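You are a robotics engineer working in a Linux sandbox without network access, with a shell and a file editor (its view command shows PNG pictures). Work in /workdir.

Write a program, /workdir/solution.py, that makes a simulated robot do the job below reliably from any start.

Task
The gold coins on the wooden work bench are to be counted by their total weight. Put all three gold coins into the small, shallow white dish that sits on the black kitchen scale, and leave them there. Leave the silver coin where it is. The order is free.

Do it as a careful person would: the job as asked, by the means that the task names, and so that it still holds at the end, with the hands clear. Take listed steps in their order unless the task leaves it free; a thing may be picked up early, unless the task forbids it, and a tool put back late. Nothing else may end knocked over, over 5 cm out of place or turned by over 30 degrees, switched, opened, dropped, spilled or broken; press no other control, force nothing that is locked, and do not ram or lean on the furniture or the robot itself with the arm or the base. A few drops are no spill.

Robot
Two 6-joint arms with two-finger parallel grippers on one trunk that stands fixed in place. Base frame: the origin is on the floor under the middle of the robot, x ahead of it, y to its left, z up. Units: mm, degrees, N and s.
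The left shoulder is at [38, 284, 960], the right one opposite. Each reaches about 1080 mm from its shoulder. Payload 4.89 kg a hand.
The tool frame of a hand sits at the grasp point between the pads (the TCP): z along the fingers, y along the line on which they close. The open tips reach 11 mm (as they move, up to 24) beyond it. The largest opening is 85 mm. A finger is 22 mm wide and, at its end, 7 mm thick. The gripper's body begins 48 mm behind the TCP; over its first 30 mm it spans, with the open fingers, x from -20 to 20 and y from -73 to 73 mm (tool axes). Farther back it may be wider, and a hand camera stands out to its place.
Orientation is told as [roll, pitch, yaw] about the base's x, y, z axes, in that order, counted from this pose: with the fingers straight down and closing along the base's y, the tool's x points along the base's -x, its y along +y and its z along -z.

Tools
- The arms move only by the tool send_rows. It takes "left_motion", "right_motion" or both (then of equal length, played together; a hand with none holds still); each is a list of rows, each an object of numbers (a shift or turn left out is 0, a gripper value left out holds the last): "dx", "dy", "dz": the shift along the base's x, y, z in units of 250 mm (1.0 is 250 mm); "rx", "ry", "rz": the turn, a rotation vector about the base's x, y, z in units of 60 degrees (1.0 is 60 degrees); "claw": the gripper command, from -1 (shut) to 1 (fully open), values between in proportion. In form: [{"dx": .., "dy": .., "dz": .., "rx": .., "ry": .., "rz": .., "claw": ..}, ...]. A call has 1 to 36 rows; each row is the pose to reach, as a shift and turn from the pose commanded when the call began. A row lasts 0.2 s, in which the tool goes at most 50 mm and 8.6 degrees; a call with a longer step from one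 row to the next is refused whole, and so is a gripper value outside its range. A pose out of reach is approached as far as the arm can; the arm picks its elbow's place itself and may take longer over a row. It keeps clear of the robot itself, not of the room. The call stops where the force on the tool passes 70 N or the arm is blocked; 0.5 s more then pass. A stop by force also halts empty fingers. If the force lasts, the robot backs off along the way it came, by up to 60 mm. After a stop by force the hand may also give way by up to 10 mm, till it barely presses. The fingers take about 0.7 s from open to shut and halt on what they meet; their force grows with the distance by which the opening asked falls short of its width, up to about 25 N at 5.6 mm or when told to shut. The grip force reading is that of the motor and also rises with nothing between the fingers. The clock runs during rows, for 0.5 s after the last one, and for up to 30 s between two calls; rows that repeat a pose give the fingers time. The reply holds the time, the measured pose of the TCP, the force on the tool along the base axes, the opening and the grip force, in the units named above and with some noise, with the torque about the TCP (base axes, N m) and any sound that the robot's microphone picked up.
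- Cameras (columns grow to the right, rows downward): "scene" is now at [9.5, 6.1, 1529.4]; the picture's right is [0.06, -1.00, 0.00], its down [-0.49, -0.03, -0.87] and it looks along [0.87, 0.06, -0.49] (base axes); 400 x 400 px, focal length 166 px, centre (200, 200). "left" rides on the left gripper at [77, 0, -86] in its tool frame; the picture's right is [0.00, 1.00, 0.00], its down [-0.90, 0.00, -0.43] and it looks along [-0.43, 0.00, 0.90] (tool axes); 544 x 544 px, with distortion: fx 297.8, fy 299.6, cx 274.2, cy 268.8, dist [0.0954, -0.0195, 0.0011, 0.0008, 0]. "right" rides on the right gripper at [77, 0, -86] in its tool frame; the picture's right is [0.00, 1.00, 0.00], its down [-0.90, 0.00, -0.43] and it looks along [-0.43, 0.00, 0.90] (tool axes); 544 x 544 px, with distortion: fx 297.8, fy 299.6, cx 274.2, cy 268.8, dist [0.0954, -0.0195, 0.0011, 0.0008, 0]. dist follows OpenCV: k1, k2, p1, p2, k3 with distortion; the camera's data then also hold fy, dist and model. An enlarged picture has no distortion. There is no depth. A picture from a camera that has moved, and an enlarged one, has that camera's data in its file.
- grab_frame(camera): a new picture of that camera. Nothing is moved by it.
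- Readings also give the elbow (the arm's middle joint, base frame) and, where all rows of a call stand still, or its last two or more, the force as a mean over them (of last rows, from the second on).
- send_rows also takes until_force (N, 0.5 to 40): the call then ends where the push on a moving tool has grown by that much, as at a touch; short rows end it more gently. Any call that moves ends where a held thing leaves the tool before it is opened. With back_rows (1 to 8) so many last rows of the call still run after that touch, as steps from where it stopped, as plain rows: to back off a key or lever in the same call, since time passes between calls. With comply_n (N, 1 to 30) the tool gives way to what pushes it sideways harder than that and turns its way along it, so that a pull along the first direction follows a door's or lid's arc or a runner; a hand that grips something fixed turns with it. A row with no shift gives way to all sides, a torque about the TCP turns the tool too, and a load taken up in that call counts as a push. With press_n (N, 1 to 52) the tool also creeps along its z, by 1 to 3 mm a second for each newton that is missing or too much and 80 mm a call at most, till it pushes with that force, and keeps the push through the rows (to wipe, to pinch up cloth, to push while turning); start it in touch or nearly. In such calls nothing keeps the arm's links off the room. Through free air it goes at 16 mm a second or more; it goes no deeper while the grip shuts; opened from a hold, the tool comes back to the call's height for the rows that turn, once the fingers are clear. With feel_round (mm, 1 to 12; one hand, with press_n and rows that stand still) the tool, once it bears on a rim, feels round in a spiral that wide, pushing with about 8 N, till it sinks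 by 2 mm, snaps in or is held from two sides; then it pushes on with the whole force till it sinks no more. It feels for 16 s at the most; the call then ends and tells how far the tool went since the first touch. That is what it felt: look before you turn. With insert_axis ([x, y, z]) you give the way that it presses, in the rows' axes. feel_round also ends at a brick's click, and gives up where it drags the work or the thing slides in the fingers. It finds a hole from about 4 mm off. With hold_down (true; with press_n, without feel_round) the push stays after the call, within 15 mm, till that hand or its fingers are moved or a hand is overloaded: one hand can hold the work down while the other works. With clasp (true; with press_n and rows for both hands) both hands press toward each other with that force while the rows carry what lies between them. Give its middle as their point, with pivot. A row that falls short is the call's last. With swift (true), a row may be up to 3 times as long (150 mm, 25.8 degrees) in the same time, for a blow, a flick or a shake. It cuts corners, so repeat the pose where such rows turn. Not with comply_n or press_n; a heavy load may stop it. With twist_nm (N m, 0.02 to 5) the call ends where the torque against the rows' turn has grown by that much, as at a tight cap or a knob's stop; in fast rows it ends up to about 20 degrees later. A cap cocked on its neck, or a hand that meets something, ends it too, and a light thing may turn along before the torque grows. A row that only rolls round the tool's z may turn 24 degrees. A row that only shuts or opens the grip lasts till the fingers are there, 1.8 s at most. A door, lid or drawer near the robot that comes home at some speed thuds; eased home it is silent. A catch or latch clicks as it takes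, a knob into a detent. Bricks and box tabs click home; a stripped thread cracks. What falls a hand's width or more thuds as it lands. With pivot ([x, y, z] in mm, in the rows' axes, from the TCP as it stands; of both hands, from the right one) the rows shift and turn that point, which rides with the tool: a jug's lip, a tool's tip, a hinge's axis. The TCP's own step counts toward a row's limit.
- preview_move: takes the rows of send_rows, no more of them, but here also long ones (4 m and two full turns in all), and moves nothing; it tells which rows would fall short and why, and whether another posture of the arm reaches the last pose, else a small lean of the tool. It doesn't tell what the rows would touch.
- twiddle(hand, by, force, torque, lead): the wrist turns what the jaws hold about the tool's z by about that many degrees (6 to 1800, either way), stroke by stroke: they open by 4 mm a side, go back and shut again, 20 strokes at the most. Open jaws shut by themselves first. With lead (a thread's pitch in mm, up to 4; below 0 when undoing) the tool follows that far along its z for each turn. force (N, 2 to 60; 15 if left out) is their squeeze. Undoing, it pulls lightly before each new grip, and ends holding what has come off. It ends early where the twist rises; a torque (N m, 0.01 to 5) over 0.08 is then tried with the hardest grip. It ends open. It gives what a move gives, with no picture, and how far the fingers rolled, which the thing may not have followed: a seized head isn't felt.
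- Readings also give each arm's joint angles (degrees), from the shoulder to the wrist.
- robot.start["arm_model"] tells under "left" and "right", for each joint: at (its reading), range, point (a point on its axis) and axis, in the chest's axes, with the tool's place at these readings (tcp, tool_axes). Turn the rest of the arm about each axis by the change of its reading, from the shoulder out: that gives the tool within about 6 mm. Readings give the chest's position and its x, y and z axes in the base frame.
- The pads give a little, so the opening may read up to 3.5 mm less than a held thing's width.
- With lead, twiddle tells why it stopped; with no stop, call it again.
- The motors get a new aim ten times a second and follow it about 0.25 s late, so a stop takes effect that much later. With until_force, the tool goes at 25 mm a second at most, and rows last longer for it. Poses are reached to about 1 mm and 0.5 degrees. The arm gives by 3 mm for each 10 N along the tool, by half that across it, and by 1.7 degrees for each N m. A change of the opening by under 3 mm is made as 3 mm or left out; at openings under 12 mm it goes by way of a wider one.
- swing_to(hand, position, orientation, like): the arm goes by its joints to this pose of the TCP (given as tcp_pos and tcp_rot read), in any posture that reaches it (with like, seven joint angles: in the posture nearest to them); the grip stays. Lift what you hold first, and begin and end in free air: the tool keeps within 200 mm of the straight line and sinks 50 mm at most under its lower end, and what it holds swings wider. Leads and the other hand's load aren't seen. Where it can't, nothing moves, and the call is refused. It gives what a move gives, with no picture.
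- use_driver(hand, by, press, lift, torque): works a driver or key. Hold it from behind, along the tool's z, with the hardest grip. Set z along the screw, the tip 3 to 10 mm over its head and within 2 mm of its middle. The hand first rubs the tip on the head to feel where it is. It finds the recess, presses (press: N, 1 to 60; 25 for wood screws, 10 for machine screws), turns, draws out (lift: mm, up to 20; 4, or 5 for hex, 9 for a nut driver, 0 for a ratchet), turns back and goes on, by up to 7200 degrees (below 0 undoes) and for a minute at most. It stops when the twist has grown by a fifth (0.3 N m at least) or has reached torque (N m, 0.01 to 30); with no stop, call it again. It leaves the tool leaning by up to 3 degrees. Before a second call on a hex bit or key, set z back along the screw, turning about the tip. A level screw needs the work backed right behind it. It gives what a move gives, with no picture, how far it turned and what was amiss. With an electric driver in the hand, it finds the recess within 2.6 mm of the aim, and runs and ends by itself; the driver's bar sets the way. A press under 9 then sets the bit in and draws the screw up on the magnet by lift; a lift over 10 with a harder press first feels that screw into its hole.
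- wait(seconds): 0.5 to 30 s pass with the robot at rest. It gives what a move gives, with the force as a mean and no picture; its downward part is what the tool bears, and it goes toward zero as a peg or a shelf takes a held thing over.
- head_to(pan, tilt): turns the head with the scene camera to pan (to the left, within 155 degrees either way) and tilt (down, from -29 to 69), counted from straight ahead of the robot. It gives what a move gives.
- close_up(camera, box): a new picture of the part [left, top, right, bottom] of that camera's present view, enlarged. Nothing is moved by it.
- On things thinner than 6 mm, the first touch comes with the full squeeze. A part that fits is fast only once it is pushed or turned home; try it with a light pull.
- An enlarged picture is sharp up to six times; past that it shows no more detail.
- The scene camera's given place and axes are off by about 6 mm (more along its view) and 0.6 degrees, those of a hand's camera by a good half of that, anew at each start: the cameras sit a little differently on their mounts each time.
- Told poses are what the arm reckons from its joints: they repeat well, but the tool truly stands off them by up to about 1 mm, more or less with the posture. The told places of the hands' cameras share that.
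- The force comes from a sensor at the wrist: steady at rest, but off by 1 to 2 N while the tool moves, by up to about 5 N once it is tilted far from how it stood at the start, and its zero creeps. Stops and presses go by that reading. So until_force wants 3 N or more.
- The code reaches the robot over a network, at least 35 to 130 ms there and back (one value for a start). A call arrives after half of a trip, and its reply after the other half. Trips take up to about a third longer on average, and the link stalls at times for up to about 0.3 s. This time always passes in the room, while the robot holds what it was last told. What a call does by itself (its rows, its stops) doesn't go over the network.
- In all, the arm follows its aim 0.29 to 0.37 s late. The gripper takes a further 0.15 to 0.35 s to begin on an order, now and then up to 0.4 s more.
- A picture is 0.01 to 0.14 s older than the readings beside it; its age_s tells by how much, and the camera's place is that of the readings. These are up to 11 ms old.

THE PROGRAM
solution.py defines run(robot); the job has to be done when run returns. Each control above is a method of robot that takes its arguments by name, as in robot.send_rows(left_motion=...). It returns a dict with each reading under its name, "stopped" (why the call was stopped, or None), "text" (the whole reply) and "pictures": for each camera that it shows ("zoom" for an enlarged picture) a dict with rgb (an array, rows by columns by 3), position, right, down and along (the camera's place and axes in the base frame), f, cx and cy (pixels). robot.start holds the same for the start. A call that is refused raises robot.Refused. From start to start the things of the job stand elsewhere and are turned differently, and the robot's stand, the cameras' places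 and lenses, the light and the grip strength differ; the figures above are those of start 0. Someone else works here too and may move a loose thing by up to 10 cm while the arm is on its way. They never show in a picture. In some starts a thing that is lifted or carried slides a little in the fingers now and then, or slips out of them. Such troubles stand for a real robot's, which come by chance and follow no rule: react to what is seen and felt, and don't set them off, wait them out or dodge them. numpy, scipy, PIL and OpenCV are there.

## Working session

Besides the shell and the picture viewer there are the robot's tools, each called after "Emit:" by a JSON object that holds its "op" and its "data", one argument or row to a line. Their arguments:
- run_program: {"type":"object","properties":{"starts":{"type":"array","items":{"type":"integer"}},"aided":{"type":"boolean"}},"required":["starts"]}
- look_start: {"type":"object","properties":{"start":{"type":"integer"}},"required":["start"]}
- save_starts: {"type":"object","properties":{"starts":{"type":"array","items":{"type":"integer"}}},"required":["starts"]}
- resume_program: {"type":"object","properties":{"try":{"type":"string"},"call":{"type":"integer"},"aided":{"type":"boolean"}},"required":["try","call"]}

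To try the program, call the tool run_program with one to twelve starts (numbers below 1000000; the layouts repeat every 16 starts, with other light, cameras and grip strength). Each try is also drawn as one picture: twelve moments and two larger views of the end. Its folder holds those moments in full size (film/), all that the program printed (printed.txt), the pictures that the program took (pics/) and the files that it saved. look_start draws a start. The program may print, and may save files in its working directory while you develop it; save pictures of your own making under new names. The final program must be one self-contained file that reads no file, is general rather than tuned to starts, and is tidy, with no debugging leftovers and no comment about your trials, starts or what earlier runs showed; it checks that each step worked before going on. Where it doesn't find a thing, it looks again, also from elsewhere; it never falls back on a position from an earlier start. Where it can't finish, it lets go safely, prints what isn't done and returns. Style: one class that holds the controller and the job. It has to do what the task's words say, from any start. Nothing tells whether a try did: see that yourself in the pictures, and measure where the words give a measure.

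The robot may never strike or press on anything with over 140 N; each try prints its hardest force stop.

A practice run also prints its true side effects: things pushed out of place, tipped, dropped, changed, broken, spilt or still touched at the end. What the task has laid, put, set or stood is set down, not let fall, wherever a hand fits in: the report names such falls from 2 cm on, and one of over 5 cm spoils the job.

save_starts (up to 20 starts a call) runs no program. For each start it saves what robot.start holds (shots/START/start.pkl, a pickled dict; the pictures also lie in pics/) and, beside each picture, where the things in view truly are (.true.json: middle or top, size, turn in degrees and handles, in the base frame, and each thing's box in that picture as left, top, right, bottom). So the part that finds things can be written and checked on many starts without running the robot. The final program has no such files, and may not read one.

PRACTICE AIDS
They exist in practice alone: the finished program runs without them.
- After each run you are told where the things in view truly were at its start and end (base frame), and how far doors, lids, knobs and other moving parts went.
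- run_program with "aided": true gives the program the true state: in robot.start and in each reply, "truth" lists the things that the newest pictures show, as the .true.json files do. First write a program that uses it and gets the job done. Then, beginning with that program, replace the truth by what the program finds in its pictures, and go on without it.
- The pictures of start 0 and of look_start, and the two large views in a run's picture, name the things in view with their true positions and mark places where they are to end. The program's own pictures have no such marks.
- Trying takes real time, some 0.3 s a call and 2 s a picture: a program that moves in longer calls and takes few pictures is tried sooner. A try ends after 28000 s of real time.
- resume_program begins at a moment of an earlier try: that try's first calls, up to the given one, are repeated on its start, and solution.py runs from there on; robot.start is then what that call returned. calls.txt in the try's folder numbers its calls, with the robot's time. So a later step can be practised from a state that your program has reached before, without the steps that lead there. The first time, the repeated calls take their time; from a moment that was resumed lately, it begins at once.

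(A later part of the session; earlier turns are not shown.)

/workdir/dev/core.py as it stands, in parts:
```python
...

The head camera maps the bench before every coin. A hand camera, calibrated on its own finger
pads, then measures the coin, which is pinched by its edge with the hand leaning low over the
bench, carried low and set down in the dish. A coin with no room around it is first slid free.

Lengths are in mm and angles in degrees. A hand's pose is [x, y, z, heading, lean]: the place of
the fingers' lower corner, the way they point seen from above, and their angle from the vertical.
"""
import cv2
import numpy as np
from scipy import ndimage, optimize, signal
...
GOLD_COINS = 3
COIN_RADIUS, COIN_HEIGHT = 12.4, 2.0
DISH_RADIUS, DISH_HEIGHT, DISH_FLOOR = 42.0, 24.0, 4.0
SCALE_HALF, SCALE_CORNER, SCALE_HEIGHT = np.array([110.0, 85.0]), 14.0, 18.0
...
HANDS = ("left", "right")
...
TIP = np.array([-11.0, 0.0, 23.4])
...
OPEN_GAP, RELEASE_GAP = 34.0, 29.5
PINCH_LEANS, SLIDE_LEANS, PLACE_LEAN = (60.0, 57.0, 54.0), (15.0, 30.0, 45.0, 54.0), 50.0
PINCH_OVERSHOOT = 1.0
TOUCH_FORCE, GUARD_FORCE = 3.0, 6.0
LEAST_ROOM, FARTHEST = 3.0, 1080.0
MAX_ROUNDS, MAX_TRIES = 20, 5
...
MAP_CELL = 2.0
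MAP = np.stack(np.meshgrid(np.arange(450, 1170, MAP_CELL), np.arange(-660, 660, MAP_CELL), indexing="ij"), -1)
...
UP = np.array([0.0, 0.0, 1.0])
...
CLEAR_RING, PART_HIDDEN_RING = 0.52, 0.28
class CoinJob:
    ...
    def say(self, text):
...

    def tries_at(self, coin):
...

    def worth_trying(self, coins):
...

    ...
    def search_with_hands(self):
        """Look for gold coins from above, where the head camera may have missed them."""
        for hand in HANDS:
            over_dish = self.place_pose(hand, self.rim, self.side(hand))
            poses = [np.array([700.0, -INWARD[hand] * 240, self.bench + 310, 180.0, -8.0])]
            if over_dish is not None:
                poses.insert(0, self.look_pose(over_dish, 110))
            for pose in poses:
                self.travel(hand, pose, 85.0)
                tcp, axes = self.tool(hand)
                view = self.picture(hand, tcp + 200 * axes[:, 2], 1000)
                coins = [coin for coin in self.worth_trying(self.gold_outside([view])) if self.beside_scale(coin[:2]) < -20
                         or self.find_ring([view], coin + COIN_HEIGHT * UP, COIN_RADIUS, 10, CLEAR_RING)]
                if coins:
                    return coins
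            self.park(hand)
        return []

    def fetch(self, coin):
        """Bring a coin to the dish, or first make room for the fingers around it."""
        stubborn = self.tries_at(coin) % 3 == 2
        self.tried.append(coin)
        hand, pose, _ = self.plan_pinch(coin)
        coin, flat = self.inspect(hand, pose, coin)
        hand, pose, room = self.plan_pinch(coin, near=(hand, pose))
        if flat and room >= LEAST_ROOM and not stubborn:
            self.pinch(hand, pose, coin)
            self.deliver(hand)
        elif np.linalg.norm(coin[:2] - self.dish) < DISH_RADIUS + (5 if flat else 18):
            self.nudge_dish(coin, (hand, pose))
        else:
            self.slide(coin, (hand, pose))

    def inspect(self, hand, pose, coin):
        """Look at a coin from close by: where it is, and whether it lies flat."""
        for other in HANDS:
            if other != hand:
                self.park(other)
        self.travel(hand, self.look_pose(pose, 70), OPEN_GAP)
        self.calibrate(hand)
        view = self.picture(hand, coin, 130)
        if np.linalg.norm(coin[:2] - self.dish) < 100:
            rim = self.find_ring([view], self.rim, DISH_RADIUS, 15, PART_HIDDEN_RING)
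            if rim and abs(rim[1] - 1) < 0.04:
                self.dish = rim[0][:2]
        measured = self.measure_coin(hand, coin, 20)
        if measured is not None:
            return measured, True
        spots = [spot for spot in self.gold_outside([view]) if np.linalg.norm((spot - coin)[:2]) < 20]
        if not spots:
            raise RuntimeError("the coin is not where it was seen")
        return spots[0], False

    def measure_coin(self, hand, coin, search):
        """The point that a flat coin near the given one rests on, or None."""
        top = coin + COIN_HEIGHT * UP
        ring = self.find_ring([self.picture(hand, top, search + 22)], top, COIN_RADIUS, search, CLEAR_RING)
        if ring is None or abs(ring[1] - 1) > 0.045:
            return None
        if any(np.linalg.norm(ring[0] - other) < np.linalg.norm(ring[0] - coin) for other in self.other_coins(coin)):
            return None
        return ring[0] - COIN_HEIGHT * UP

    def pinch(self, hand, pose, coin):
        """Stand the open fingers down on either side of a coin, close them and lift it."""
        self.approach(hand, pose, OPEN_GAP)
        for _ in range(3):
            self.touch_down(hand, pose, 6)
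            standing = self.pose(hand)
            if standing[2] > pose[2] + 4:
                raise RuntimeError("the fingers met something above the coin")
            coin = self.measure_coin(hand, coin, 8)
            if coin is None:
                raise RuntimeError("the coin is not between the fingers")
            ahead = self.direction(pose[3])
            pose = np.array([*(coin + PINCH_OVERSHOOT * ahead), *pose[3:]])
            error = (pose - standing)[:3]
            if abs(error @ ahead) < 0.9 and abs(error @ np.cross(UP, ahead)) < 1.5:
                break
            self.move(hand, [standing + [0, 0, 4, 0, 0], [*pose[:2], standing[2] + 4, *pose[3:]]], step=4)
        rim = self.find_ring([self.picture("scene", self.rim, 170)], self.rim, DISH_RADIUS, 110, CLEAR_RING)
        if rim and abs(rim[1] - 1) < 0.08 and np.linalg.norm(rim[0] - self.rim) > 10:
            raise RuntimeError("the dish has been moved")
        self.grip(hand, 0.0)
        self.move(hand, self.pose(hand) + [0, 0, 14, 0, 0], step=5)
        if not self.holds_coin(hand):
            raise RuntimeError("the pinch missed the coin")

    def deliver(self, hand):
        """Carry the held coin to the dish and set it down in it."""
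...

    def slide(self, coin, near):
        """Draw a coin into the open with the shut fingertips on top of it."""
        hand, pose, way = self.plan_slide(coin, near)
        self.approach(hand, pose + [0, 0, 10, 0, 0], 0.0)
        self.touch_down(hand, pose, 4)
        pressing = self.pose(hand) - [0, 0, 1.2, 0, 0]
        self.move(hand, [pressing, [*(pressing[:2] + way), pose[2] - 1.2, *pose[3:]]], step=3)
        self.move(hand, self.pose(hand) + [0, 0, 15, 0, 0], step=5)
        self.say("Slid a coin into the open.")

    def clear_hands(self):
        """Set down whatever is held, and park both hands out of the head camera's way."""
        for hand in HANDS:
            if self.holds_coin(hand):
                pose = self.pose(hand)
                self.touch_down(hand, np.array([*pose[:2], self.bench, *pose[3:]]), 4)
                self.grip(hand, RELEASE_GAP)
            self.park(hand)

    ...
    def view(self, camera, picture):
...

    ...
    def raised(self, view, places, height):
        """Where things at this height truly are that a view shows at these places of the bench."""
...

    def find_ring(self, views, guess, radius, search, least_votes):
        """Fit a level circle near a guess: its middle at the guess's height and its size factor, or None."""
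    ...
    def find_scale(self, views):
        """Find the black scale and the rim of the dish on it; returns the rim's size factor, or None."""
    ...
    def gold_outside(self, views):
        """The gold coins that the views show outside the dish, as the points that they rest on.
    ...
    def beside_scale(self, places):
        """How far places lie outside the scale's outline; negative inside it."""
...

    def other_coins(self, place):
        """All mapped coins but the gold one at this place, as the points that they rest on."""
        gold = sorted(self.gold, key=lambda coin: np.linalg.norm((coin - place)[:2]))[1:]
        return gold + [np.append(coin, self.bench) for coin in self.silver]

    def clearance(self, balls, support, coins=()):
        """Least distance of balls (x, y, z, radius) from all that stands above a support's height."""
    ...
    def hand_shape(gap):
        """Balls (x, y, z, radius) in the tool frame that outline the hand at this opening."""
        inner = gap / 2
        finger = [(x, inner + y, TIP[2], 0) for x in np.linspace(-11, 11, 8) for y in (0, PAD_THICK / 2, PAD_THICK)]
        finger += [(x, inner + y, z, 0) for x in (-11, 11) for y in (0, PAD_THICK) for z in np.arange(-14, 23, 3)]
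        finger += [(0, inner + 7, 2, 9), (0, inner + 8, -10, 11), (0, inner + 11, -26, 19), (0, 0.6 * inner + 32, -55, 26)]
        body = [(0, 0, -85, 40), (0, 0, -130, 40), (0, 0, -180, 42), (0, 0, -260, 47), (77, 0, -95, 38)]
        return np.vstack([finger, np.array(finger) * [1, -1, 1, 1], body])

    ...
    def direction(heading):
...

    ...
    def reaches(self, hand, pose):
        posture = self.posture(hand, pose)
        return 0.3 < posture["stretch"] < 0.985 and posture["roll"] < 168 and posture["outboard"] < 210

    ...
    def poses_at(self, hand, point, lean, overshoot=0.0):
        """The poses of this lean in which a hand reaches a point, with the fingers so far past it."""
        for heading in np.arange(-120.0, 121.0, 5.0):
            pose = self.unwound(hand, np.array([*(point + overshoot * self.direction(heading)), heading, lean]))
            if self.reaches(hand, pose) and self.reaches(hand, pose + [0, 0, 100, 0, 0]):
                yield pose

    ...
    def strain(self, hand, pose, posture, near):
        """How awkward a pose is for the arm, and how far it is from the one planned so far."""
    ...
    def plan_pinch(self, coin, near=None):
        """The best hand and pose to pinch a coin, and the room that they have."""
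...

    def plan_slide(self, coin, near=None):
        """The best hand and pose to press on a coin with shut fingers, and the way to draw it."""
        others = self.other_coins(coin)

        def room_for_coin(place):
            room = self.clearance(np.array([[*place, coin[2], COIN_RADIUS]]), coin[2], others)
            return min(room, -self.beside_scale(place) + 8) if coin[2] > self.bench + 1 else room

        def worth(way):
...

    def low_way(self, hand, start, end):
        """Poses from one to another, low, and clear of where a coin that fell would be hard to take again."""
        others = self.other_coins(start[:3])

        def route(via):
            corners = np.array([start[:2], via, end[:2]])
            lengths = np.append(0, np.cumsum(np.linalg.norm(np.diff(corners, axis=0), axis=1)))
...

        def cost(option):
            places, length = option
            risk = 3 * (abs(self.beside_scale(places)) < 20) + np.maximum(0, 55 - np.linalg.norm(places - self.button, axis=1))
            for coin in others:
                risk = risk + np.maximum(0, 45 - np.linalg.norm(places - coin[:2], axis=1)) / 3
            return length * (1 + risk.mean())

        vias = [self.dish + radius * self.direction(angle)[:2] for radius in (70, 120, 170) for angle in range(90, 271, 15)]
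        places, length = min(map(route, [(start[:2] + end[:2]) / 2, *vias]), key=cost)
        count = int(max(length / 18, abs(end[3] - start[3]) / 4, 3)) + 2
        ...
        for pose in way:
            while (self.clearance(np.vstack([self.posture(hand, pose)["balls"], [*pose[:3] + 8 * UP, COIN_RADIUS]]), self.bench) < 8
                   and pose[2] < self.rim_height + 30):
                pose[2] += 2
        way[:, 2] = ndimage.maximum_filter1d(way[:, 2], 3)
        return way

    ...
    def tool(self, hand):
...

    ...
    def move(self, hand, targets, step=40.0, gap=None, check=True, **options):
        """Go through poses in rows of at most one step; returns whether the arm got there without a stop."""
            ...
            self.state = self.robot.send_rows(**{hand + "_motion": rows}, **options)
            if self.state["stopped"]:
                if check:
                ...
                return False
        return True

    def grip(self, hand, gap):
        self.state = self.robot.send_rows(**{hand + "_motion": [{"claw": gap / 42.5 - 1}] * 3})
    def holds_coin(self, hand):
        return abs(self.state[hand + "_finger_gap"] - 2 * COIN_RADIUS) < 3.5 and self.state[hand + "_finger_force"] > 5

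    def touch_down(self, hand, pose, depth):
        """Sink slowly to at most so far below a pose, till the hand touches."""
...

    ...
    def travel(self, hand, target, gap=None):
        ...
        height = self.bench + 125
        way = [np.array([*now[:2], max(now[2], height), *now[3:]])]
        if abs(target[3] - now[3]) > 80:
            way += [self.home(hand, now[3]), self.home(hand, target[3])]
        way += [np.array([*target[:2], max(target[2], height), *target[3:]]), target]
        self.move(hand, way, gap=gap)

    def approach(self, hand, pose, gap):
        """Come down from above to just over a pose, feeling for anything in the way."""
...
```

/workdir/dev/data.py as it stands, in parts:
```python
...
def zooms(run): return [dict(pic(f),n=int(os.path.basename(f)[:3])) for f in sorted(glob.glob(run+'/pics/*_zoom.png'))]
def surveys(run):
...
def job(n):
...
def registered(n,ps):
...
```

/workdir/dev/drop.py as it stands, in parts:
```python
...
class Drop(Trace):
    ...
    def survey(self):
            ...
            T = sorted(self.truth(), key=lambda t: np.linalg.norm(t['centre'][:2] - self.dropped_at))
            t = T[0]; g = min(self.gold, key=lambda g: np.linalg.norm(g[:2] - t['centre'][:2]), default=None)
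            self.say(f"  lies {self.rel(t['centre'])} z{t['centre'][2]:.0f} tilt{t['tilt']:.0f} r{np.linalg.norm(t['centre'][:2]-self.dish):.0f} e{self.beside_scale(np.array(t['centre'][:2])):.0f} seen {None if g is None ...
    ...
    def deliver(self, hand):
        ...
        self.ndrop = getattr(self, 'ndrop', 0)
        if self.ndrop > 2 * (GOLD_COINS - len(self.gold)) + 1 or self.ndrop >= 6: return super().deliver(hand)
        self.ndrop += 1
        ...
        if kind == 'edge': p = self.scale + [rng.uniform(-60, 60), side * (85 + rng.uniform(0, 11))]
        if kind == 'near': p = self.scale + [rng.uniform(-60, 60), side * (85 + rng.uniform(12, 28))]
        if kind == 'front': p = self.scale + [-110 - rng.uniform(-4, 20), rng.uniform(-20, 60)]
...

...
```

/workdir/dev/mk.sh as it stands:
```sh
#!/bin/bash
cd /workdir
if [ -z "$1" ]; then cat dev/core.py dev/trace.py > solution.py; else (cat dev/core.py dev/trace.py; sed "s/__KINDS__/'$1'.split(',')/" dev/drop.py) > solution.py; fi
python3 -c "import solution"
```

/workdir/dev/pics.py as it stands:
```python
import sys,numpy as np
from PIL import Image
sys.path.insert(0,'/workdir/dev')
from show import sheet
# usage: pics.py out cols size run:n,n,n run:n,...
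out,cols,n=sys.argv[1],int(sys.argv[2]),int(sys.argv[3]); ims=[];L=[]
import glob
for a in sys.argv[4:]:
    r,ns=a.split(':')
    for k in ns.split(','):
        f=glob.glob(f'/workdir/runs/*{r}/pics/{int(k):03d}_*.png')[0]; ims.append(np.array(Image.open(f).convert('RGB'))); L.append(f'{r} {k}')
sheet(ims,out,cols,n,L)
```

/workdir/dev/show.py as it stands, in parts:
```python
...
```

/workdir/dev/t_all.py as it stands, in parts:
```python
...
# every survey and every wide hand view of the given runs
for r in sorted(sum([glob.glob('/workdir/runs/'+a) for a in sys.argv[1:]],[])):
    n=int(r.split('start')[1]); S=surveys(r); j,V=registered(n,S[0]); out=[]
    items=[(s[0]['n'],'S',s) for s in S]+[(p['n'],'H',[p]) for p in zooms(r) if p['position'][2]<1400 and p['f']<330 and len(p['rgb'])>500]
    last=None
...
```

View /tmp/a.png

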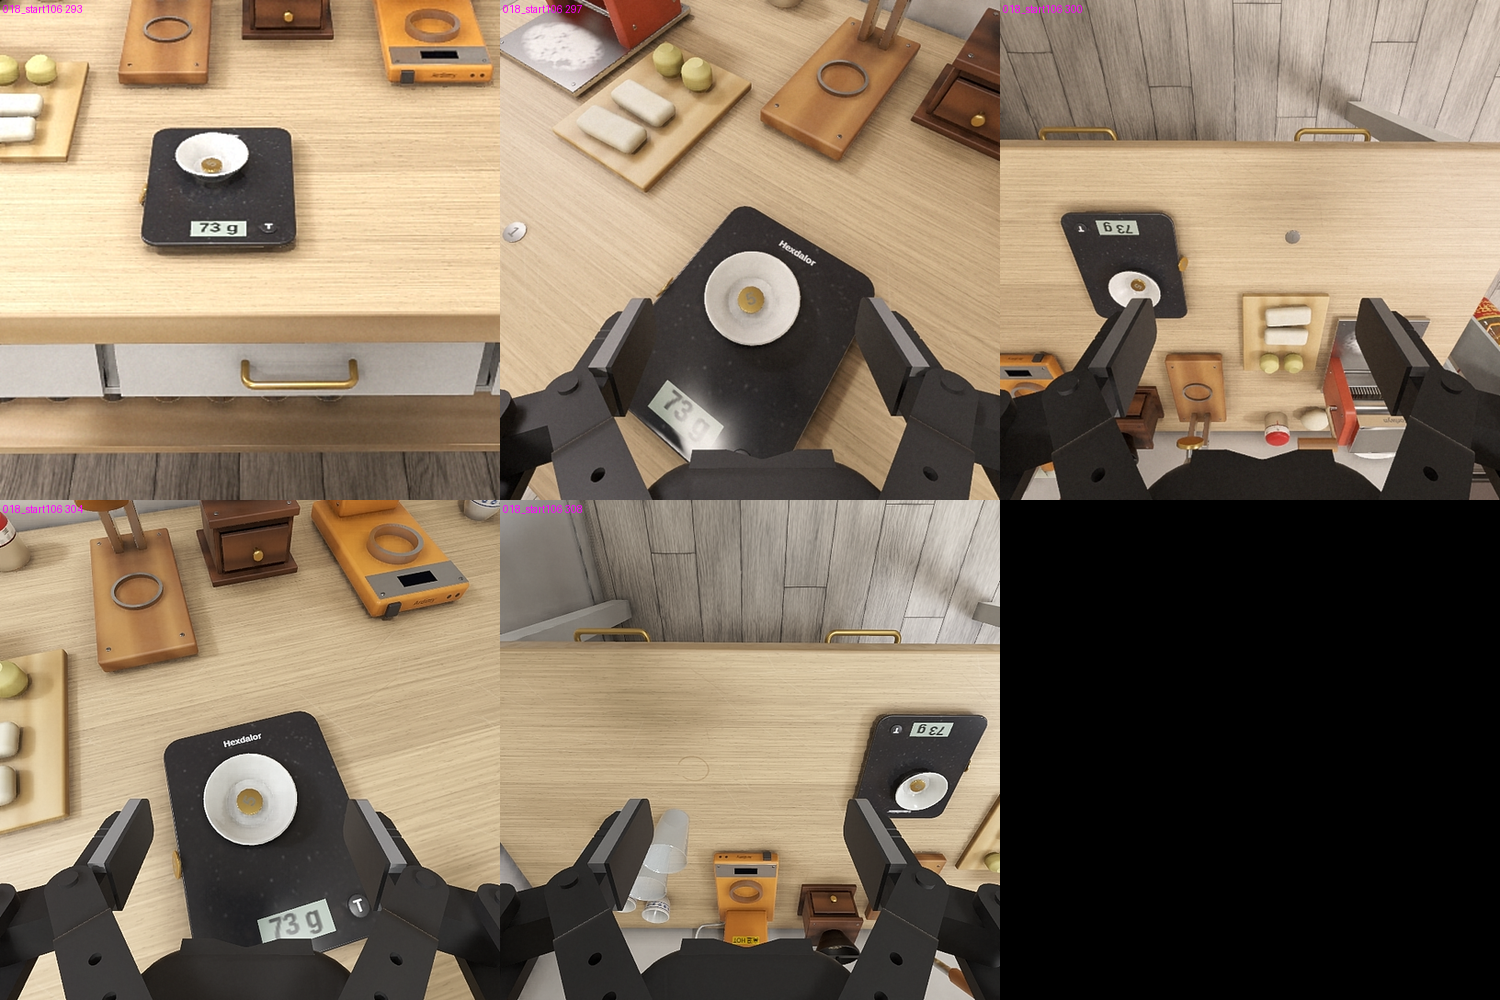

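```bash
cd /workdir && cat dev/t_all.py; cat > dev/t_lean.py <<'E'
from data import *
# goldness along the scale's edge: best 25 mm stretch, area over thresholds
def edge_score(j,V):
    tones,bare=j.tones(V); g=tones[...,1]-tones[...,2]
    e=j.beside_scale(j.raised(V[0],MAP,j.scale_top)); band=(e>-8)&(e<12)
    out=[]
    for th in (0.08,0.11,0.15,0.2):
        m=((g>th)&band&~bare).astype(np.float32); a=cv2.boxFilter(m,-1,(13,13),normalize=False)*4
        i=np.unravel_index(a.argmax(),a.shape); out.append(int(a.max()))
        if th==0.11: p=((j.raised(V[0],MAP[i],j.scale_top)-j.scale)@j.scale_axes.T).round().astype(int).tolist()
    return out,p,round(float((g*band).max()),2)
for r in sorted(glob.glob('/workdir/runs/'+sys.argv[1])):
    n=int(r.split('start')[1]); S=surveys(r)
    if not S: continue
    j,V=registered(n,S[0])
    if V is None: continue
    print(r.split('/')[-1])
    for ps in S[1:][:int(sys.argv[2])]:
        V=[j.view('scene',p) for p in ps]
        if j.find_scale(V): print('  head',ps[0]['n'],*edge_score(j,V))
    for p in zooms(r):
        if p['position'][2]<1400 and p['f']<330:
            try: print('  hand',p['n'],*edge_score(j,[j.view('left',p)]))
            except RuntimeError as e: print('  hand',p['n'],e)
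E
cd dev && python3 t_lean.py '018_*' 3; python3 t_lean.py '017_*' 1;  python3 t_lean.py '01[23]_*' 1
```

```text
from data import *
# every survey and every wide hand view of the given runs
for r in sorted(sum([glob.glob('/workdir/runs/'+a) for a in sys.argv[1:]],[])):
    n=int(r.split('start')[1]); S=surveys(r); j,V=registered(n,S[0]); out=[]
    items=[(s[0]['n'],'S',s) for s in S]+[(p['n'],'H',[p]) for p in zooms(r) if p['position'][2]<1400 and p['f']<330 and len(p['rgb'])>500]
    last=None
    for k,kind,ps in sorted(items,key=lambda t:t[0]):
        if kind=='S':
            V=[j.view('scene',p) for p in ps]; j.find_scale(V); j.map_bench(V); g=j.gold
        else:
            V=[j.view('left',ps[0])]; g=j.gold_outside(V)
            g=[np.append(c,100*(j.find_ring(V,c+[0,0,2],COIN_RADIUS,10,0),j.last_ring[0])[1]) for c in g]
        txt=str([[int(v) for v in np.delete(c,2)] for c in g]).replace(' ','')
        if kind=='H' or len(g)!=last: out.append(f'{kind}{k}{txt}')
        if kind=='S': last=len(g)
    print(n,*out)
018_start104
  head 16 [0, 0, 0, 0] [-411, -660] 0.05
  head 36 [0, 0, 0, 0] [-411, -660] 0.05
  head 60 [76, 56, 44, 20] [-28, 67] 0.24
018_start106
  head 16 [0, 0, 0, 0] [-461, -680] 0.05
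  head 36 [76, 8, 0, 0] [-40, 77] 0.11
  head 59 [76, 12, 0, 0] [-40, 77] 0.13
  hand 127 [0, 0, 0, 0] [-424, -657] 0.06
  hand 131 [348, 324, 276, 204] [-20, 85] 0.31
  hand 153 [76, 64, 56, 40] [94, -57] 0.29
  hand 157 [352, 336, 300, 220] [-20, 85] 0.33
  hand 163 [92, 64, 20, 8] [-13, 76] 0.2
  hand 168 [8, 0, 0, 0] [-443, -679] 0.1
  hand 297 [0, 0, 0, 0] [-423, -656] 0.07
  hand 300 [352, 328, 296, 220] [-20, 85] 0.32
  hand 304 [132, 84, 40, 0] [-11, 79] 0.17
  hand 308 [12, 4, 0, 0] [-18, 66] 0.12
018_start111
  head 16 [0, 0, 0, 0] [-411, -683] 0.04
  head 39 [244, 184, 92, 0] [36, -96] 0.17
  head 63 [256, 220, 176, 108] [-65, -97] 0.26
  hand 293 [0, 0, 0, 0] [-376, -658] 0.06
018_start114
  head 16 [0, 0, 0, 0] [-412, -791] 0.04
  head 34 [0, 0, 0, 0] [-412, -791] 0.04
  head 54 [204, 180, 164, 128] [-21, -101] 0.31
  hand 205 [0, 0, 0, 0] [-378, -761] 0.07
  hand 209 [0, 0, 0, 0] [-394, -768] 0.04
  hand 215 [0, 0, 0, 0] [-379, -757] 0.03
  hand 219 [0, 0, 0, 0] [-394, -790] 0.02
018_start117
  head 16 [0, 0, 0, 0] [-461, -650] 0.04
  head 36 [0, 0, 0, 0] [-461, -650] 0.04
  head 53 [0, 0, 0, 0] [-461, -650] 0.04
  hand 153 [0, 0, 0, 0] [-424, -627] 0.06
  hand 156 [0, 0, 0, 0] [-443, -627] 0.05
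  hand 239 [0, 0, 0, 0] [-424, -627] 0.07
018_start132
  head 16 [0, 0, 0, 0] [-292, -692] 0.04
  head 36 [0, 0, 0, 0] [-292, -692] 0.04
  head 60 [0, 0, 0, 0] [-292, -692] 0.04
017_start104
  hand 10 [0, 0, 0, 0] [-393, -637] 0.05
  hand 14 [0, 0, 0, 0] [-393, -658] 0.02
017_start106
  hand 10 [0, 0, 0, 0] [-443, -657] 0.04
  hand 14 [0, 0, 0, 0] [-443, -678] 0.01
017_start111
  hand 10 [12, 0, 0, 0] [-393, -660] 0.1
  hand 14 [0, 0, 0, 0] [-393, -682] 0.01
017_start114
  hand 10 [0, 0, 0, 0] [-394, -768] 0.03
  hand 14 [0, 0, 0, 0] [-394, -790] 0.02
017_start116
  hand 10 [0, 0, 0, 0] [-274, -669] 0.04
  hand 14 [0, 0, 0, 0] [-274, -690] 0.03
017_start117
  hand 10 [0, 0, 0, 0] [-443, -627] 0.05
  hand 14 [0, 0, 0, 0] [-443, -648] 0.02
017_start125
  hand 10 [0, 0, 0, 0] [-393, -696] 0.05
  hand 14 [0, 0, 0, 0] [-393, -717] 0.01
017_start128
  hand 10 [0, 0, 0, 0] [-332, -620] 0.03
  hand 14 [0, 0, 0, 0] [-332, -641] 0.03
017_start132
  hand 10 [0, 0, 0, 0] [-274, -670] 0.01
  hand 14 [0, 0, 0, 0] [-274, -691] 0.02
017_start143
  hand 10 [0, 0, 0, 0] [-393, -660] 0.07
  hand 14 [0, 0, 0, 0] [-393, -681] 0.02
012_start32
  head 16 [0, 0, 0, 0] [-348, -642] 0.04
012_start33
  head 16 [0, 0, 0, 0] [-461, -571] 0.05
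012_start34
  head 16 [0, 0, 0, 0] [-412, -791] 0.04
  hand 111 [0, 0, 0, 0] [-378, -761] 0.07
  hand 127 [0, 0, 0, 0] [-378, -761] 0.07
  hand 143 [0, 0, 0, 0] [-378, -761] 0.07
  hand 158 [0, 0, 0, 0] [-378, -761] 0.07
  hand 173 [0, 0, 0, 0] [-378, -761] 0.07
  hand 188 [0, 0, 0, 0] [-378, -761] 0.07
  hand 209 [0, 0, 0, 0] [-378, -761] 0.07
012_start35
  head 16 [0, 0, 0, 0] [-411, -504] 0.06
013_start36
  head 16 [0, 0, 0, 0] [-293, -693] 0.05
  hand 137 [0, 0, 0, 0] [-266, -668] 0.08
  hand 141 [0, 0, 0, 0] [-275, -670] 0.04
  hand 149 [0, 0, 0, 0] [-266, -668] 0.08
  hand 153 [0, 0, 0, 0] [-275, -670] 0.04
  hand 161 [0, 0, 0, 0] [-266, -669] 0.07
  hand 164 [0, 0, 0, 0] [-275, -670] 0.04
  hand 168 [0, 0, 0, 0] [-266, -662] 0.04
  hand 172 [0, 0, 0, 0] [-275, -691] 0.02
013_start37
  head 16 [0, 0, 0, 0] [-449, -658] 0.05
013_start38
  head 16 [0, 0, 0, 0] [-414, -615] 0.05
013_start39
  head 16 [0, 0, 0, 0] [-459, -544] 0.04
013_start40
  head 16 [0, 0, 0, 0] [-409, -660] 0.04
013_start41
  head 16 [0, 0, 0, 0] [-342, -693] 0.03
```

```bash
cd /workdir && grep -h "Setback" runs/01[2-8]*/notes.txt | sed 's/^[0-9]* //' | cut -c1-90 | sort | uniq -c; grep -B4 "not between" runs/018*/notes.txt | cut -c1-170; echo; grep -h "ring r12.4 s8" runs/01[38]*/notes.txt | sed 's/.*s8 \[//; s/\].*//' | awk '{print $3}' | sort | uniq -c | tr '\n' ';'; echo; grep -h "ring r12.4 s20" runs/01[38]*/notes.txt | sed 's/.*s20 \[//; s/\].*//' | awk '$1>0.52{print $3}' | sort | uniq -c | tr '\n' ';'
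```

```text
      1 SAY Setback: row 1 steps farther than a row can; nothing moved
      1 SAY Setback: stopped in row 3 (right hand): the held thing left the tool; the commanded po
      1 SAY Setback: stopped in row 5 (right hand): the held thing left the tool; the commanded po
      1 SAY Setback: stopped in row 8 (right hand): the held thing left the tool; the commanded po
      1 SAY Setback: the coin is not between the fingers
     19 SAY Setback: the coin is not where it was seen
      1 SAY Setback: the coin slipped out of the fingers
      1 SAY Setback: the coin slipped out of the fingers over the dish
      1 SAY Setback: the pinch missed the coin
      4 SAY Setback: there is no room to reach the coin
runs/018_start114/notes.txt-241 survey bench 798.9 dish [867.8 149.2] gold [[738.0, 385.0, 799.0]] w 2
runs/018_start114/notes.txt-245 ring r12.4 s20 [0.83 0.89 1.02] [738.7 385.9 800.9]
runs/018_start114/notes.txt-252 touch left aim [739.2 386.8 798.9  60.   60. ] at [739.  386.9 800.1  60.   60.1] stopped in row 9 
runs/018_start114/notes.txt-252 ring r12.4 s8 [0.77 0.82 1.05] [738.8 385.4 800.9]
runs/018_start114/notes.txt:252 SAY Setback: the coin is not between the fingers

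      7 0.98;     30 0.99;     39 1.;      5 1.01;      1 1.02;      1 1.03;      1 1.05;
      1 0.86;      1 0.97;      4 0.98;     38 0.99;     40 1.;      8 1.01;     11 1.02;
```

```bash
cd /workdir && grep -c "no room" runs/01[2-8]*/notes.txt | grep -v ":0"; grep -c "not where" runs/01[2-8]*/notes.txt | grep -v ":0"; grep -h -B6 "no room" runs/018*/notes.txt | cut -c1-150 | head -40; grep -n "close_up" runs/018_start114/calls.txt | awk '$2>240 && $2<270' ; ls runs/018_start114/pics | grep png | tr '\n' ' ' | cut -c900-1400
```

```text
runs/013_start36/notes.txt:2
runs/013_start39/notes.txt:2
runs/012_start34/notes.txt:5
runs/013_start39/notes.txt:14
146:146 241.4 s close_up
147:147 241.5 s close_up
148:148 241.5 s close_up
150:150 245.3 s close_up
151:151 245.4 s close_up
155:155 252.4 s close_up
157:157 256.1 s close_up
158:158 256.2 s close_up
159:159 256.3 s close_up
161:161 260.1 s close_up
162:162 260.1 s close_up
166:166 267.0 s close_up
167:167 267.1 s close_up
.png 179_zoom.png 183_zoom.png 186_zoom.png 187_zoom.png 188_zoom.png 190_zoom.png 191_zoom.png 195_zoom.png 196_zoom.png 201_zoom.png 202_zoom.png 203_zoom.png 205_zoom.png 209_zoom.png 215_zoom.png 219_zoom.png 
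```

```bash
cd /workdir && python3 dev/pics.py /tmp/a.png 4 375 018_start114:179,183,190,195
```

```text
(no output)
```

View /tmp/a.png

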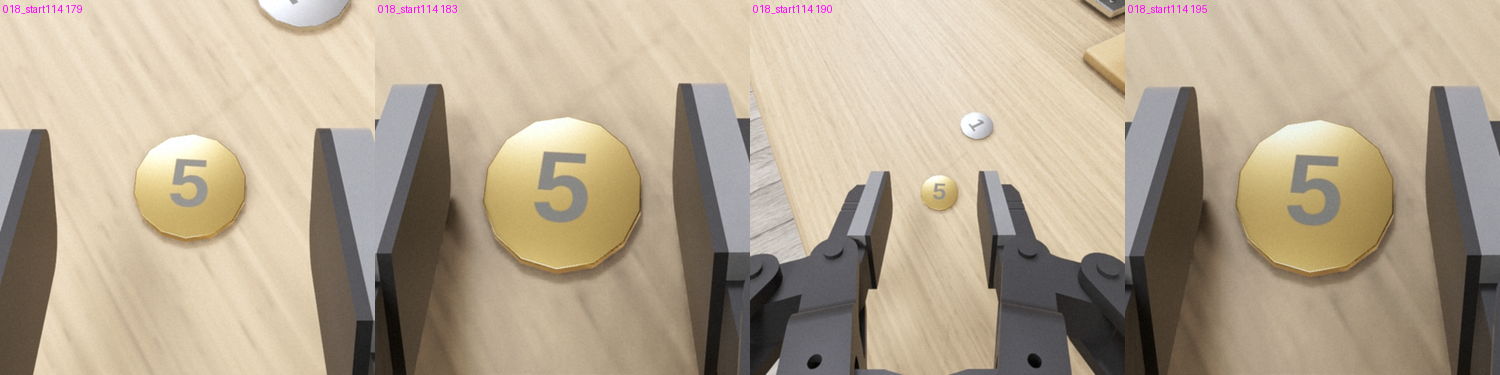

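```bash
cd /workdir && grep -h "grip 29.5" runs/01[2-8]*/notes.txt | awk '{print $5}' | sort | uniq -c | tr '\n' ';'; echo; grep -h "grip 0.0" runs/01[2-8]*/notes.txt | awk '{print $5}' | sort | uniq -c | tr '\n' ';'; echo
cp dev/core.py dev/core_v2.py
python3 - <<'E'
s=open('dev/core.py').read()
def rep(a,b):
    global s
    assert s.count(a)==1,(s.count(a),a)
    s=s.replace(a,b)
def between(a,b,new):
    global s
    i=s.index(a); k=s.index(b,i); s=s[:i]+new+s[k:]

between('The head camera maps the bench','Lengths are in mm','''The head camera maps the bench before every coin. A hand camera, calibrated on its own finger
pads, then measures the coin, which is pinched by its edge with the hand leaning low over the
bench, carried low and set down in the dish. A coin that leans on something or has no room around
it is first freed. The job is done when no gold is left outside the dish and the scale's display
has answered to three coins.

''')
rep('''                coins = [coin for coin in self.worth_trying(self.gold_outside([view])) if self.beside_scale(coin[:2]) < -20
                         or self.find_ring([view], coin + COIN_HEIGHT * UP, COIN_RADIUS, 10, CLEAR_RING)]
''','''                coins = [coin for coin in self.worth_trying(self.gold_outside([view]))
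                         if self.beside_scale(coin[:2]) < 20
                         or self.find_ring([view], coin + COIN_HEIGHT * UP, COIN_RADIUS, 10, CLEAR_RING)]
''')
between('    def fetch(self, coin):','    def inspect(','''    def fetch(self, coin):
        """Bring a coin to the dish, or first free it. Each further try at one place takes the next means that fits."""
        tries = self.tries_at(coin)
        self.tried.append(coin)
        hand, pose, _ = self.plan_pinch(coin)
        coin, flat = self.inspect(hand, pose, coin)
        hand, pose, room = self.plan_pinch(coin, near=(hand, pose))
        means = [self.carry, self.carry] if flat and room >= LEAST_ROOM else []
        if np.linalg.norm(coin[:2] - self.dish) < DISH_RADIUS + (5 if flat else 18):
            means.append(self.nudge_dish)
        if not flat and -10 < self.beside_scale(coin[:2]) < 18:
            means.append(self.topple)
        means.append(self.slide)
        means[tries % len(means)](coin, (hand, pose))

''')
between('        measured = self.measure_coin(hand, coin, 20)','    def measure_coin(','''        measured = self.measure_coin(hand, coin, 20)
        if measured is None:
            spots = [spot for spot in self.gold_outside([view]) if np.linalg.norm((spot - coin)[:2]) < 30]
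            if not spots:
                raise RuntimeError("the coin is not where it was seen")
            coin = spots[0]
            measured = self.measure_coin(hand, coin, 20)
        return (coin, False) if measured is None else (measured, True)

''')
between('        if ring is None or abs(ring[1] - 1) > 0.045:','    def pinch(','''        if ring is None or abs(ring[1] - 1) > 0.06:
            return None
        found = ring[0] - COIN_HEIGHT * UP
        beside = self.beside_scale(found[:2])
        supported = beside < 1 if self.on_scale(found) else beside > COIN_RADIUS - 4
        same = all(np.linalg.norm(found - coin) < np.linalg.norm(found - other) for other in self.other_coins(coin))
        return found if supported and same else None

    def carry(self, coin, planned):
        hand, pose = planned
        self.pinch(hand, pose, coin)
        self.deliver(hand)

''')
between('    def slide(self, coin, near):','    def clear_hands(','''    def topple(self, coin, near):
        """Tip over a coin that leans on the scale's side, with the shut fingertips skimming the scale's top."""
        outward = max((self.direction(angle)[:2] for angle in range(0, 360, 5)),
                      key=lambda way: self.beside_scale(coin[:2] + 10 * way))
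        starts = [np.append(coin[:2] - (self.beside_scale(coin[:2]) + inside) * outward, self.scale_top)
                  for inside in (18, 14)]
        self.stroke(*self.plan_stroke(coin, starts, 36 * outward, near), 36 * outward, 2.0)
        self.say("Tipped over a coin that leant on the scale.")

    def slide(self, coin, near):
        """Draw a coin into the open with the shut fingertips on top of it."""
        way = self.way_out(coin)
        starts = [coin + np.append(off * way / np.linalg.norm(way), COIN_HEIGHT) for off in (0, 4, 8)]
        self.stroke(*self.plan_stroke(coin, starts, way, near), way, -1.2)
        self.say("Slid a coin into the open.")

    def stroke(self, hand, pose, way, height):
        """Feel for a surface with the shut fingertips and draw them along it at a height; below zero they press."""
        self.approach(hand, pose + [0, 0, 10, 0, 0], 0.0)
        self.touch_down(hand, pose, 4)
        start = self.pose(hand) + [0, 0, height, 0, 0]
        end = [*(start[:2] + way), min(start[2], pose[2] + 1 + height), *pose[3:]]
        self.move(hand, [start, end], step=3, check=False, until_force=STROKE_FORCE)
        self.move(hand, self.pose(hand) + [0, 0, 15, 0, 0], step=5)

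''')
rep('TOUCH_FORCE, GUARD_FORCE = 3.0, 6.0','TOUCH_FORCE, GUARD_FORCE, STROKE_FORCE = 3.0, 6.0, 20.0')
rep('''    def other_coins(self, place):''','''    def on_scale(self, coin):
        return coin[2] > self.bench + SCALE_HEIGHT / 2

    def other_coins(self, place):''')
between('    def plan_slide(','    def low_way(','''    def way_out(self, coin):
        """The shift that takes a coin to where there is room around it, without meeting anything."""
        others = self.other_coins(coin)

        def room(place):
            free = self.clearance(np.array([[*place, coin[2], COIN_RADIUS]]), coin[2], others)
            return min(free, 8 - self.beside_scale(place)) if self.on_scale(coin) else free

        def worth(way):
            rooms = [room(coin[:2] + part * way) for part in (0, 0.25, 0.5, 0.75, 1)]
            squeeze = max(0, min(rooms[0], 3) - min(rooms))
            in_front = np.clip(((coin[:2] + way - [40, 0] - MAP[0, 0]) / MAP_CELL).astype(int), 0, None)
            return min(rooms[-1], 28) - 3 * squeeze - np.linalg.norm(way) / 10 + 30 * self.free[tuple(in_front)]

        ways = (length * self.direction(angle)[:2] for angle in range(0, 360, 15) for length in (12, 22, 32, 42))
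        return max(ways, key=worth)

    def plan_stroke(self, coin, starts, way, near):
        """The best hand and pose to draw the shut fingertips along a way, from the first start that has room."""
        best = (-np.inf, None, None)
        others = self.other_coins(coin)
        along = np.append(way, 0) / np.linalg.norm(way)
        for (rank, start), hand, lean in itertools.product(enumerate(starts), HANDS, STROKE_LEANS):
            for pose in self.poses_at(hand, start, lean):
                posture, axes = self.posture(hand, pose, 0.0), self.axes(*pose[3:])
                room = min(self.clearance(posture["balls"] + [*(part * way), 0, 0], start[2], others)
                           for part in (0, 0.5, 1))
                wedging = max(along @ axes[:, 0], -along @ axes[:, 2])
                score = 3 * min(room, 6) - 2 * rank - 8 * wedging - self.strain(hand, pose, posture, near)
                if room > 0 and score > best[0] and self.reaches(hand, pose + [*way, 50, 0, 0]):
                    best = (score, hand, pose)
        if best[1] is None:
            raise RuntimeError("there is no room to reach the coin")
        return best[1:]

''')
rep('PINCH_LEANS, SLIDE_LEANS,','PINCH_LEANS, STROKE_LEANS,')
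rep('import cv2\n','import itertools\n\nimport cv2\n')
between('            if self.state["stopped"]:','        return True\n\n    def grip','''            tcp, axes = self.tool(hand)
            short = np.linalg.norm(tcp + axes @ TIP - pose[:3]) > 10
            if self.state["stopped"] or short:
                if check:
                    raise RuntimeError(self.state["stopped"] or "the arm fell short of its goal")
                return False
''')
rep('''        return abs(self.state[hand + "_finger_gap"] - 2 * COIN_RADIUS) < 3.5 and self.state[hand + "_finger_force"] > 5
''','''        """Empty fingers are either shut or at least as wide as for letting go."""
        return 6 < self.state[hand + "_finger_gap"] < RELEASE_GAP - 2.5
''')
rep('''        way = [np.array([*now[:2], max(now[2], height), *now[3:]])]
''','''        way = [np.array([*now[:2], max(now[2], height), *now[3:]])]
        while way[0][2] > now[2] + 50 and self.posture(hand, way[0])["stretch"] > MOST_STRETCH:
            way[0][2] -= 5
''')
rep('0.3 < posture["stretch"] < 0.985','0.3 < posture["stretch"] < MOST_STRETCH')
rep('LEAST_ROOM, FARTHEST = 3.0, 1080.0','LEAST_ROOM, FARTHEST, MOST_STRETCH = 3.0, 1080.0, 0.985')
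rep('self.reaches(hand, pose + [0, 0, 100, 0, 0])','self.reaches(hand, pose + [0, 0, 110, 0, 0])')
open('dev/core.py','w').write(s)

s=open('dev/drop.py').read()
rep("            t = T[0]; g =","            if not T: return\n            t = T[0]; g =")
rep("        if kind == 'near':","        if kind == 'lean': p = self.scale + [rng.uniform(-50, 60), side * (85 + rng.uniform(1, 4))]\n        if kind == 'near':")
open('dev/drop.py','w').write(s)
E
cat > /tmp/t.py <<'E'
import sys; sys.path.insert(0,'/workdir/dev')
from data import *
j=job(111); j.state={'left_tcp_pos':[922.6,110.6,938.9],'left_tcp_rot':[0.4,14.9,-125.0]}
print(j.pose('left'), j.posture('left',j.pose('left'))['stretch'])
E
python3 /tmp/t.py; cat dev/t_plan.py; awk 'length>120{print FILENAME": "FNR": "length}' dev/core.py
```

```text
      3 29.1;      2 29.2;      2 29.3;      7 29.5;      7 29.6;     17 29.7;      2 30.1;
      1 0.0;      8 24.3;     14 24.4;      1 24.5;     46 24.8;     20 24.9;
[920.09 106.73 913.46  55.    14.9 ] 1.0015962378866687
import sys,time; sys.path.insert(0,'/workdir/dev')
from show import *
import glob,json
from core import *
np.set_printoptions(suppress=True,precision=1,linewidth=170)
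def mapped(r):
    n=int(r.split('start')[1]); log=load(r.split('/')[-1])
    class R: start=pickle.load(open(f'/workdir/shots/{n%16}/start.pkl','rb'))
    j=CoinJob(R)
    T=json.load(open(f'/workdir/shots/{n%16}/pics/000_scene.true.json'))['things']; D=np.array([t['top'] for t in T if t['name']=='cake dish'][0])+[0,0,20]
    es=[e for e in log if e['tag']=='scenezoom'][:3]
    V=[j.view('scene',e['pic']) for e in es]; j.find_scale(V)
    ray=np.append(j.dish,j.rim_height)-V[0]['place']
    to=D-V[0]['place']; j.offsets['scene']+=V[0]['axes']@(to-ray*np.linalg.norm(to)/np.linalg.norm(ray))
    V=[j.view('scene',e['pic']) for e in es]; j.find_scale(V); j.map_bench(V)
    return n,j,V
RUNS=sorted(glob.glob('/workdir/runs/01[01]_*'))
if __name__=='__main__':
  for r in RUNS:
    n,j,V=mapped(r)
    print(n,'dish',j.dish,'silver',np.array(j.silver).round().tolist())
    for c in j.gold:
        t=time.time(); h,p,room=j.plan_pinch(c); t1=time.time()-t
        if h is None: print('  NONE',c); continue
        pl=j.place_pose(h,np.append(j.dish,822),p[3]); w=j.low_way(h,p+[0,0,14,0,0],pl)
        print('  ',c[:2],h[0],p[3:],f'room {room:.0f}',pl[3:],len(w),f'len {np.linalg.norm(np.diff(w[:,:2],axis=0),axis=1).sum():.0f}/{np.linalg.norm(c[:2]-j.dish):.0f} z',w[:,2].max(),f'btn {np.linalg.norm(w[:,:2]-j.button,axis=1).min():.0f} t {t1:.1f} {time.time()-t:.1f}')
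dev/core.py: 606: 123
dev/core.py: 759: 127
dev/core.py: 764: 124
dev/core.py: 771: 132
```

```bash
cd /workdir && python3 - <<'E'
s=open('dev/core.py').read()
def rep(a,b):
    global s
    assert s.count(a)==1,(s.count(a),a)
    s=s.replace(a,b)
rep("36 * outward, 2.0)","36 * outward, 1.2)")
rep('''        finger += [(0, inner + 7, 2, 9), (0, inner + 8, -10, 11), (0, inner + 11, -26, 19), (0, 0.6 * inner + 32, -55, 26)]
''','''        finger += [(0, inner + 7, 2, 9), (0, inner + 8, -10, 11), (0, inner + 11, -26, 19),
                   (0, 0.6 * inner + 32, -55, 26)]
''')
rep('''            risk = 3 * (abs(self.beside_scale(places)) < 20) + np.maximum(0, 55 - np.linalg.norm(places - self.button, axis=1))
''','''            risk = 3.0 * (abs(self.beside_scale(places)) < 20)
            risk += np.maximum(0, 55 - np.linalg.norm(places - self.button, axis=1))
''')
rep("risk = risk + np.maximum(0, 45","risk += np.maximum(0, 45")
rep('''        vias = [self.dish + radius * self.direction(angle)[:2] for radius in (70, 120, 170) for angle in range(90, 271, 15)]
''','''        def room(pose):
            held = [*(pose[:3] + 8 * UP), COIN_RADIUS]
            return self.clearance(np.vstack([self.posture(hand, pose)["balls"], held]), self.bench)

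        vias = [self.dish + radius * self.direction(angle)[:2]
                for radius in (70, 120, 170) for angle in range(90, 271, 15)]
''')
rep('''            while (self.clearance(np.vstack([self.posture(hand, pose)["balls"], [*pose[:3] + 8 * UP, COIN_RADIUS]]), self.bench) < 8
                   and pose[2] < self.rim_height + 30):
''','''            while room(pose) < 8 and pose[2] < self.rim_height + 30:
''')
open('dev/core.py','w').write(s)
s=open('dev/drop.py').read()
rep("self.ndrop > 2 * (GOLD_COINS - len(self.gold)) + 1 or self.ndrop >= 6","self.ndrop > 2 * self.set_down + 1 or self.ndrop >= 5")
open('dev/drop.py','w').write(s)
E
awk 'length>120{print FILENAME": "FNR": "length}' dev/core.py; dev/mk.sh lean
```

```text
(no output)
```

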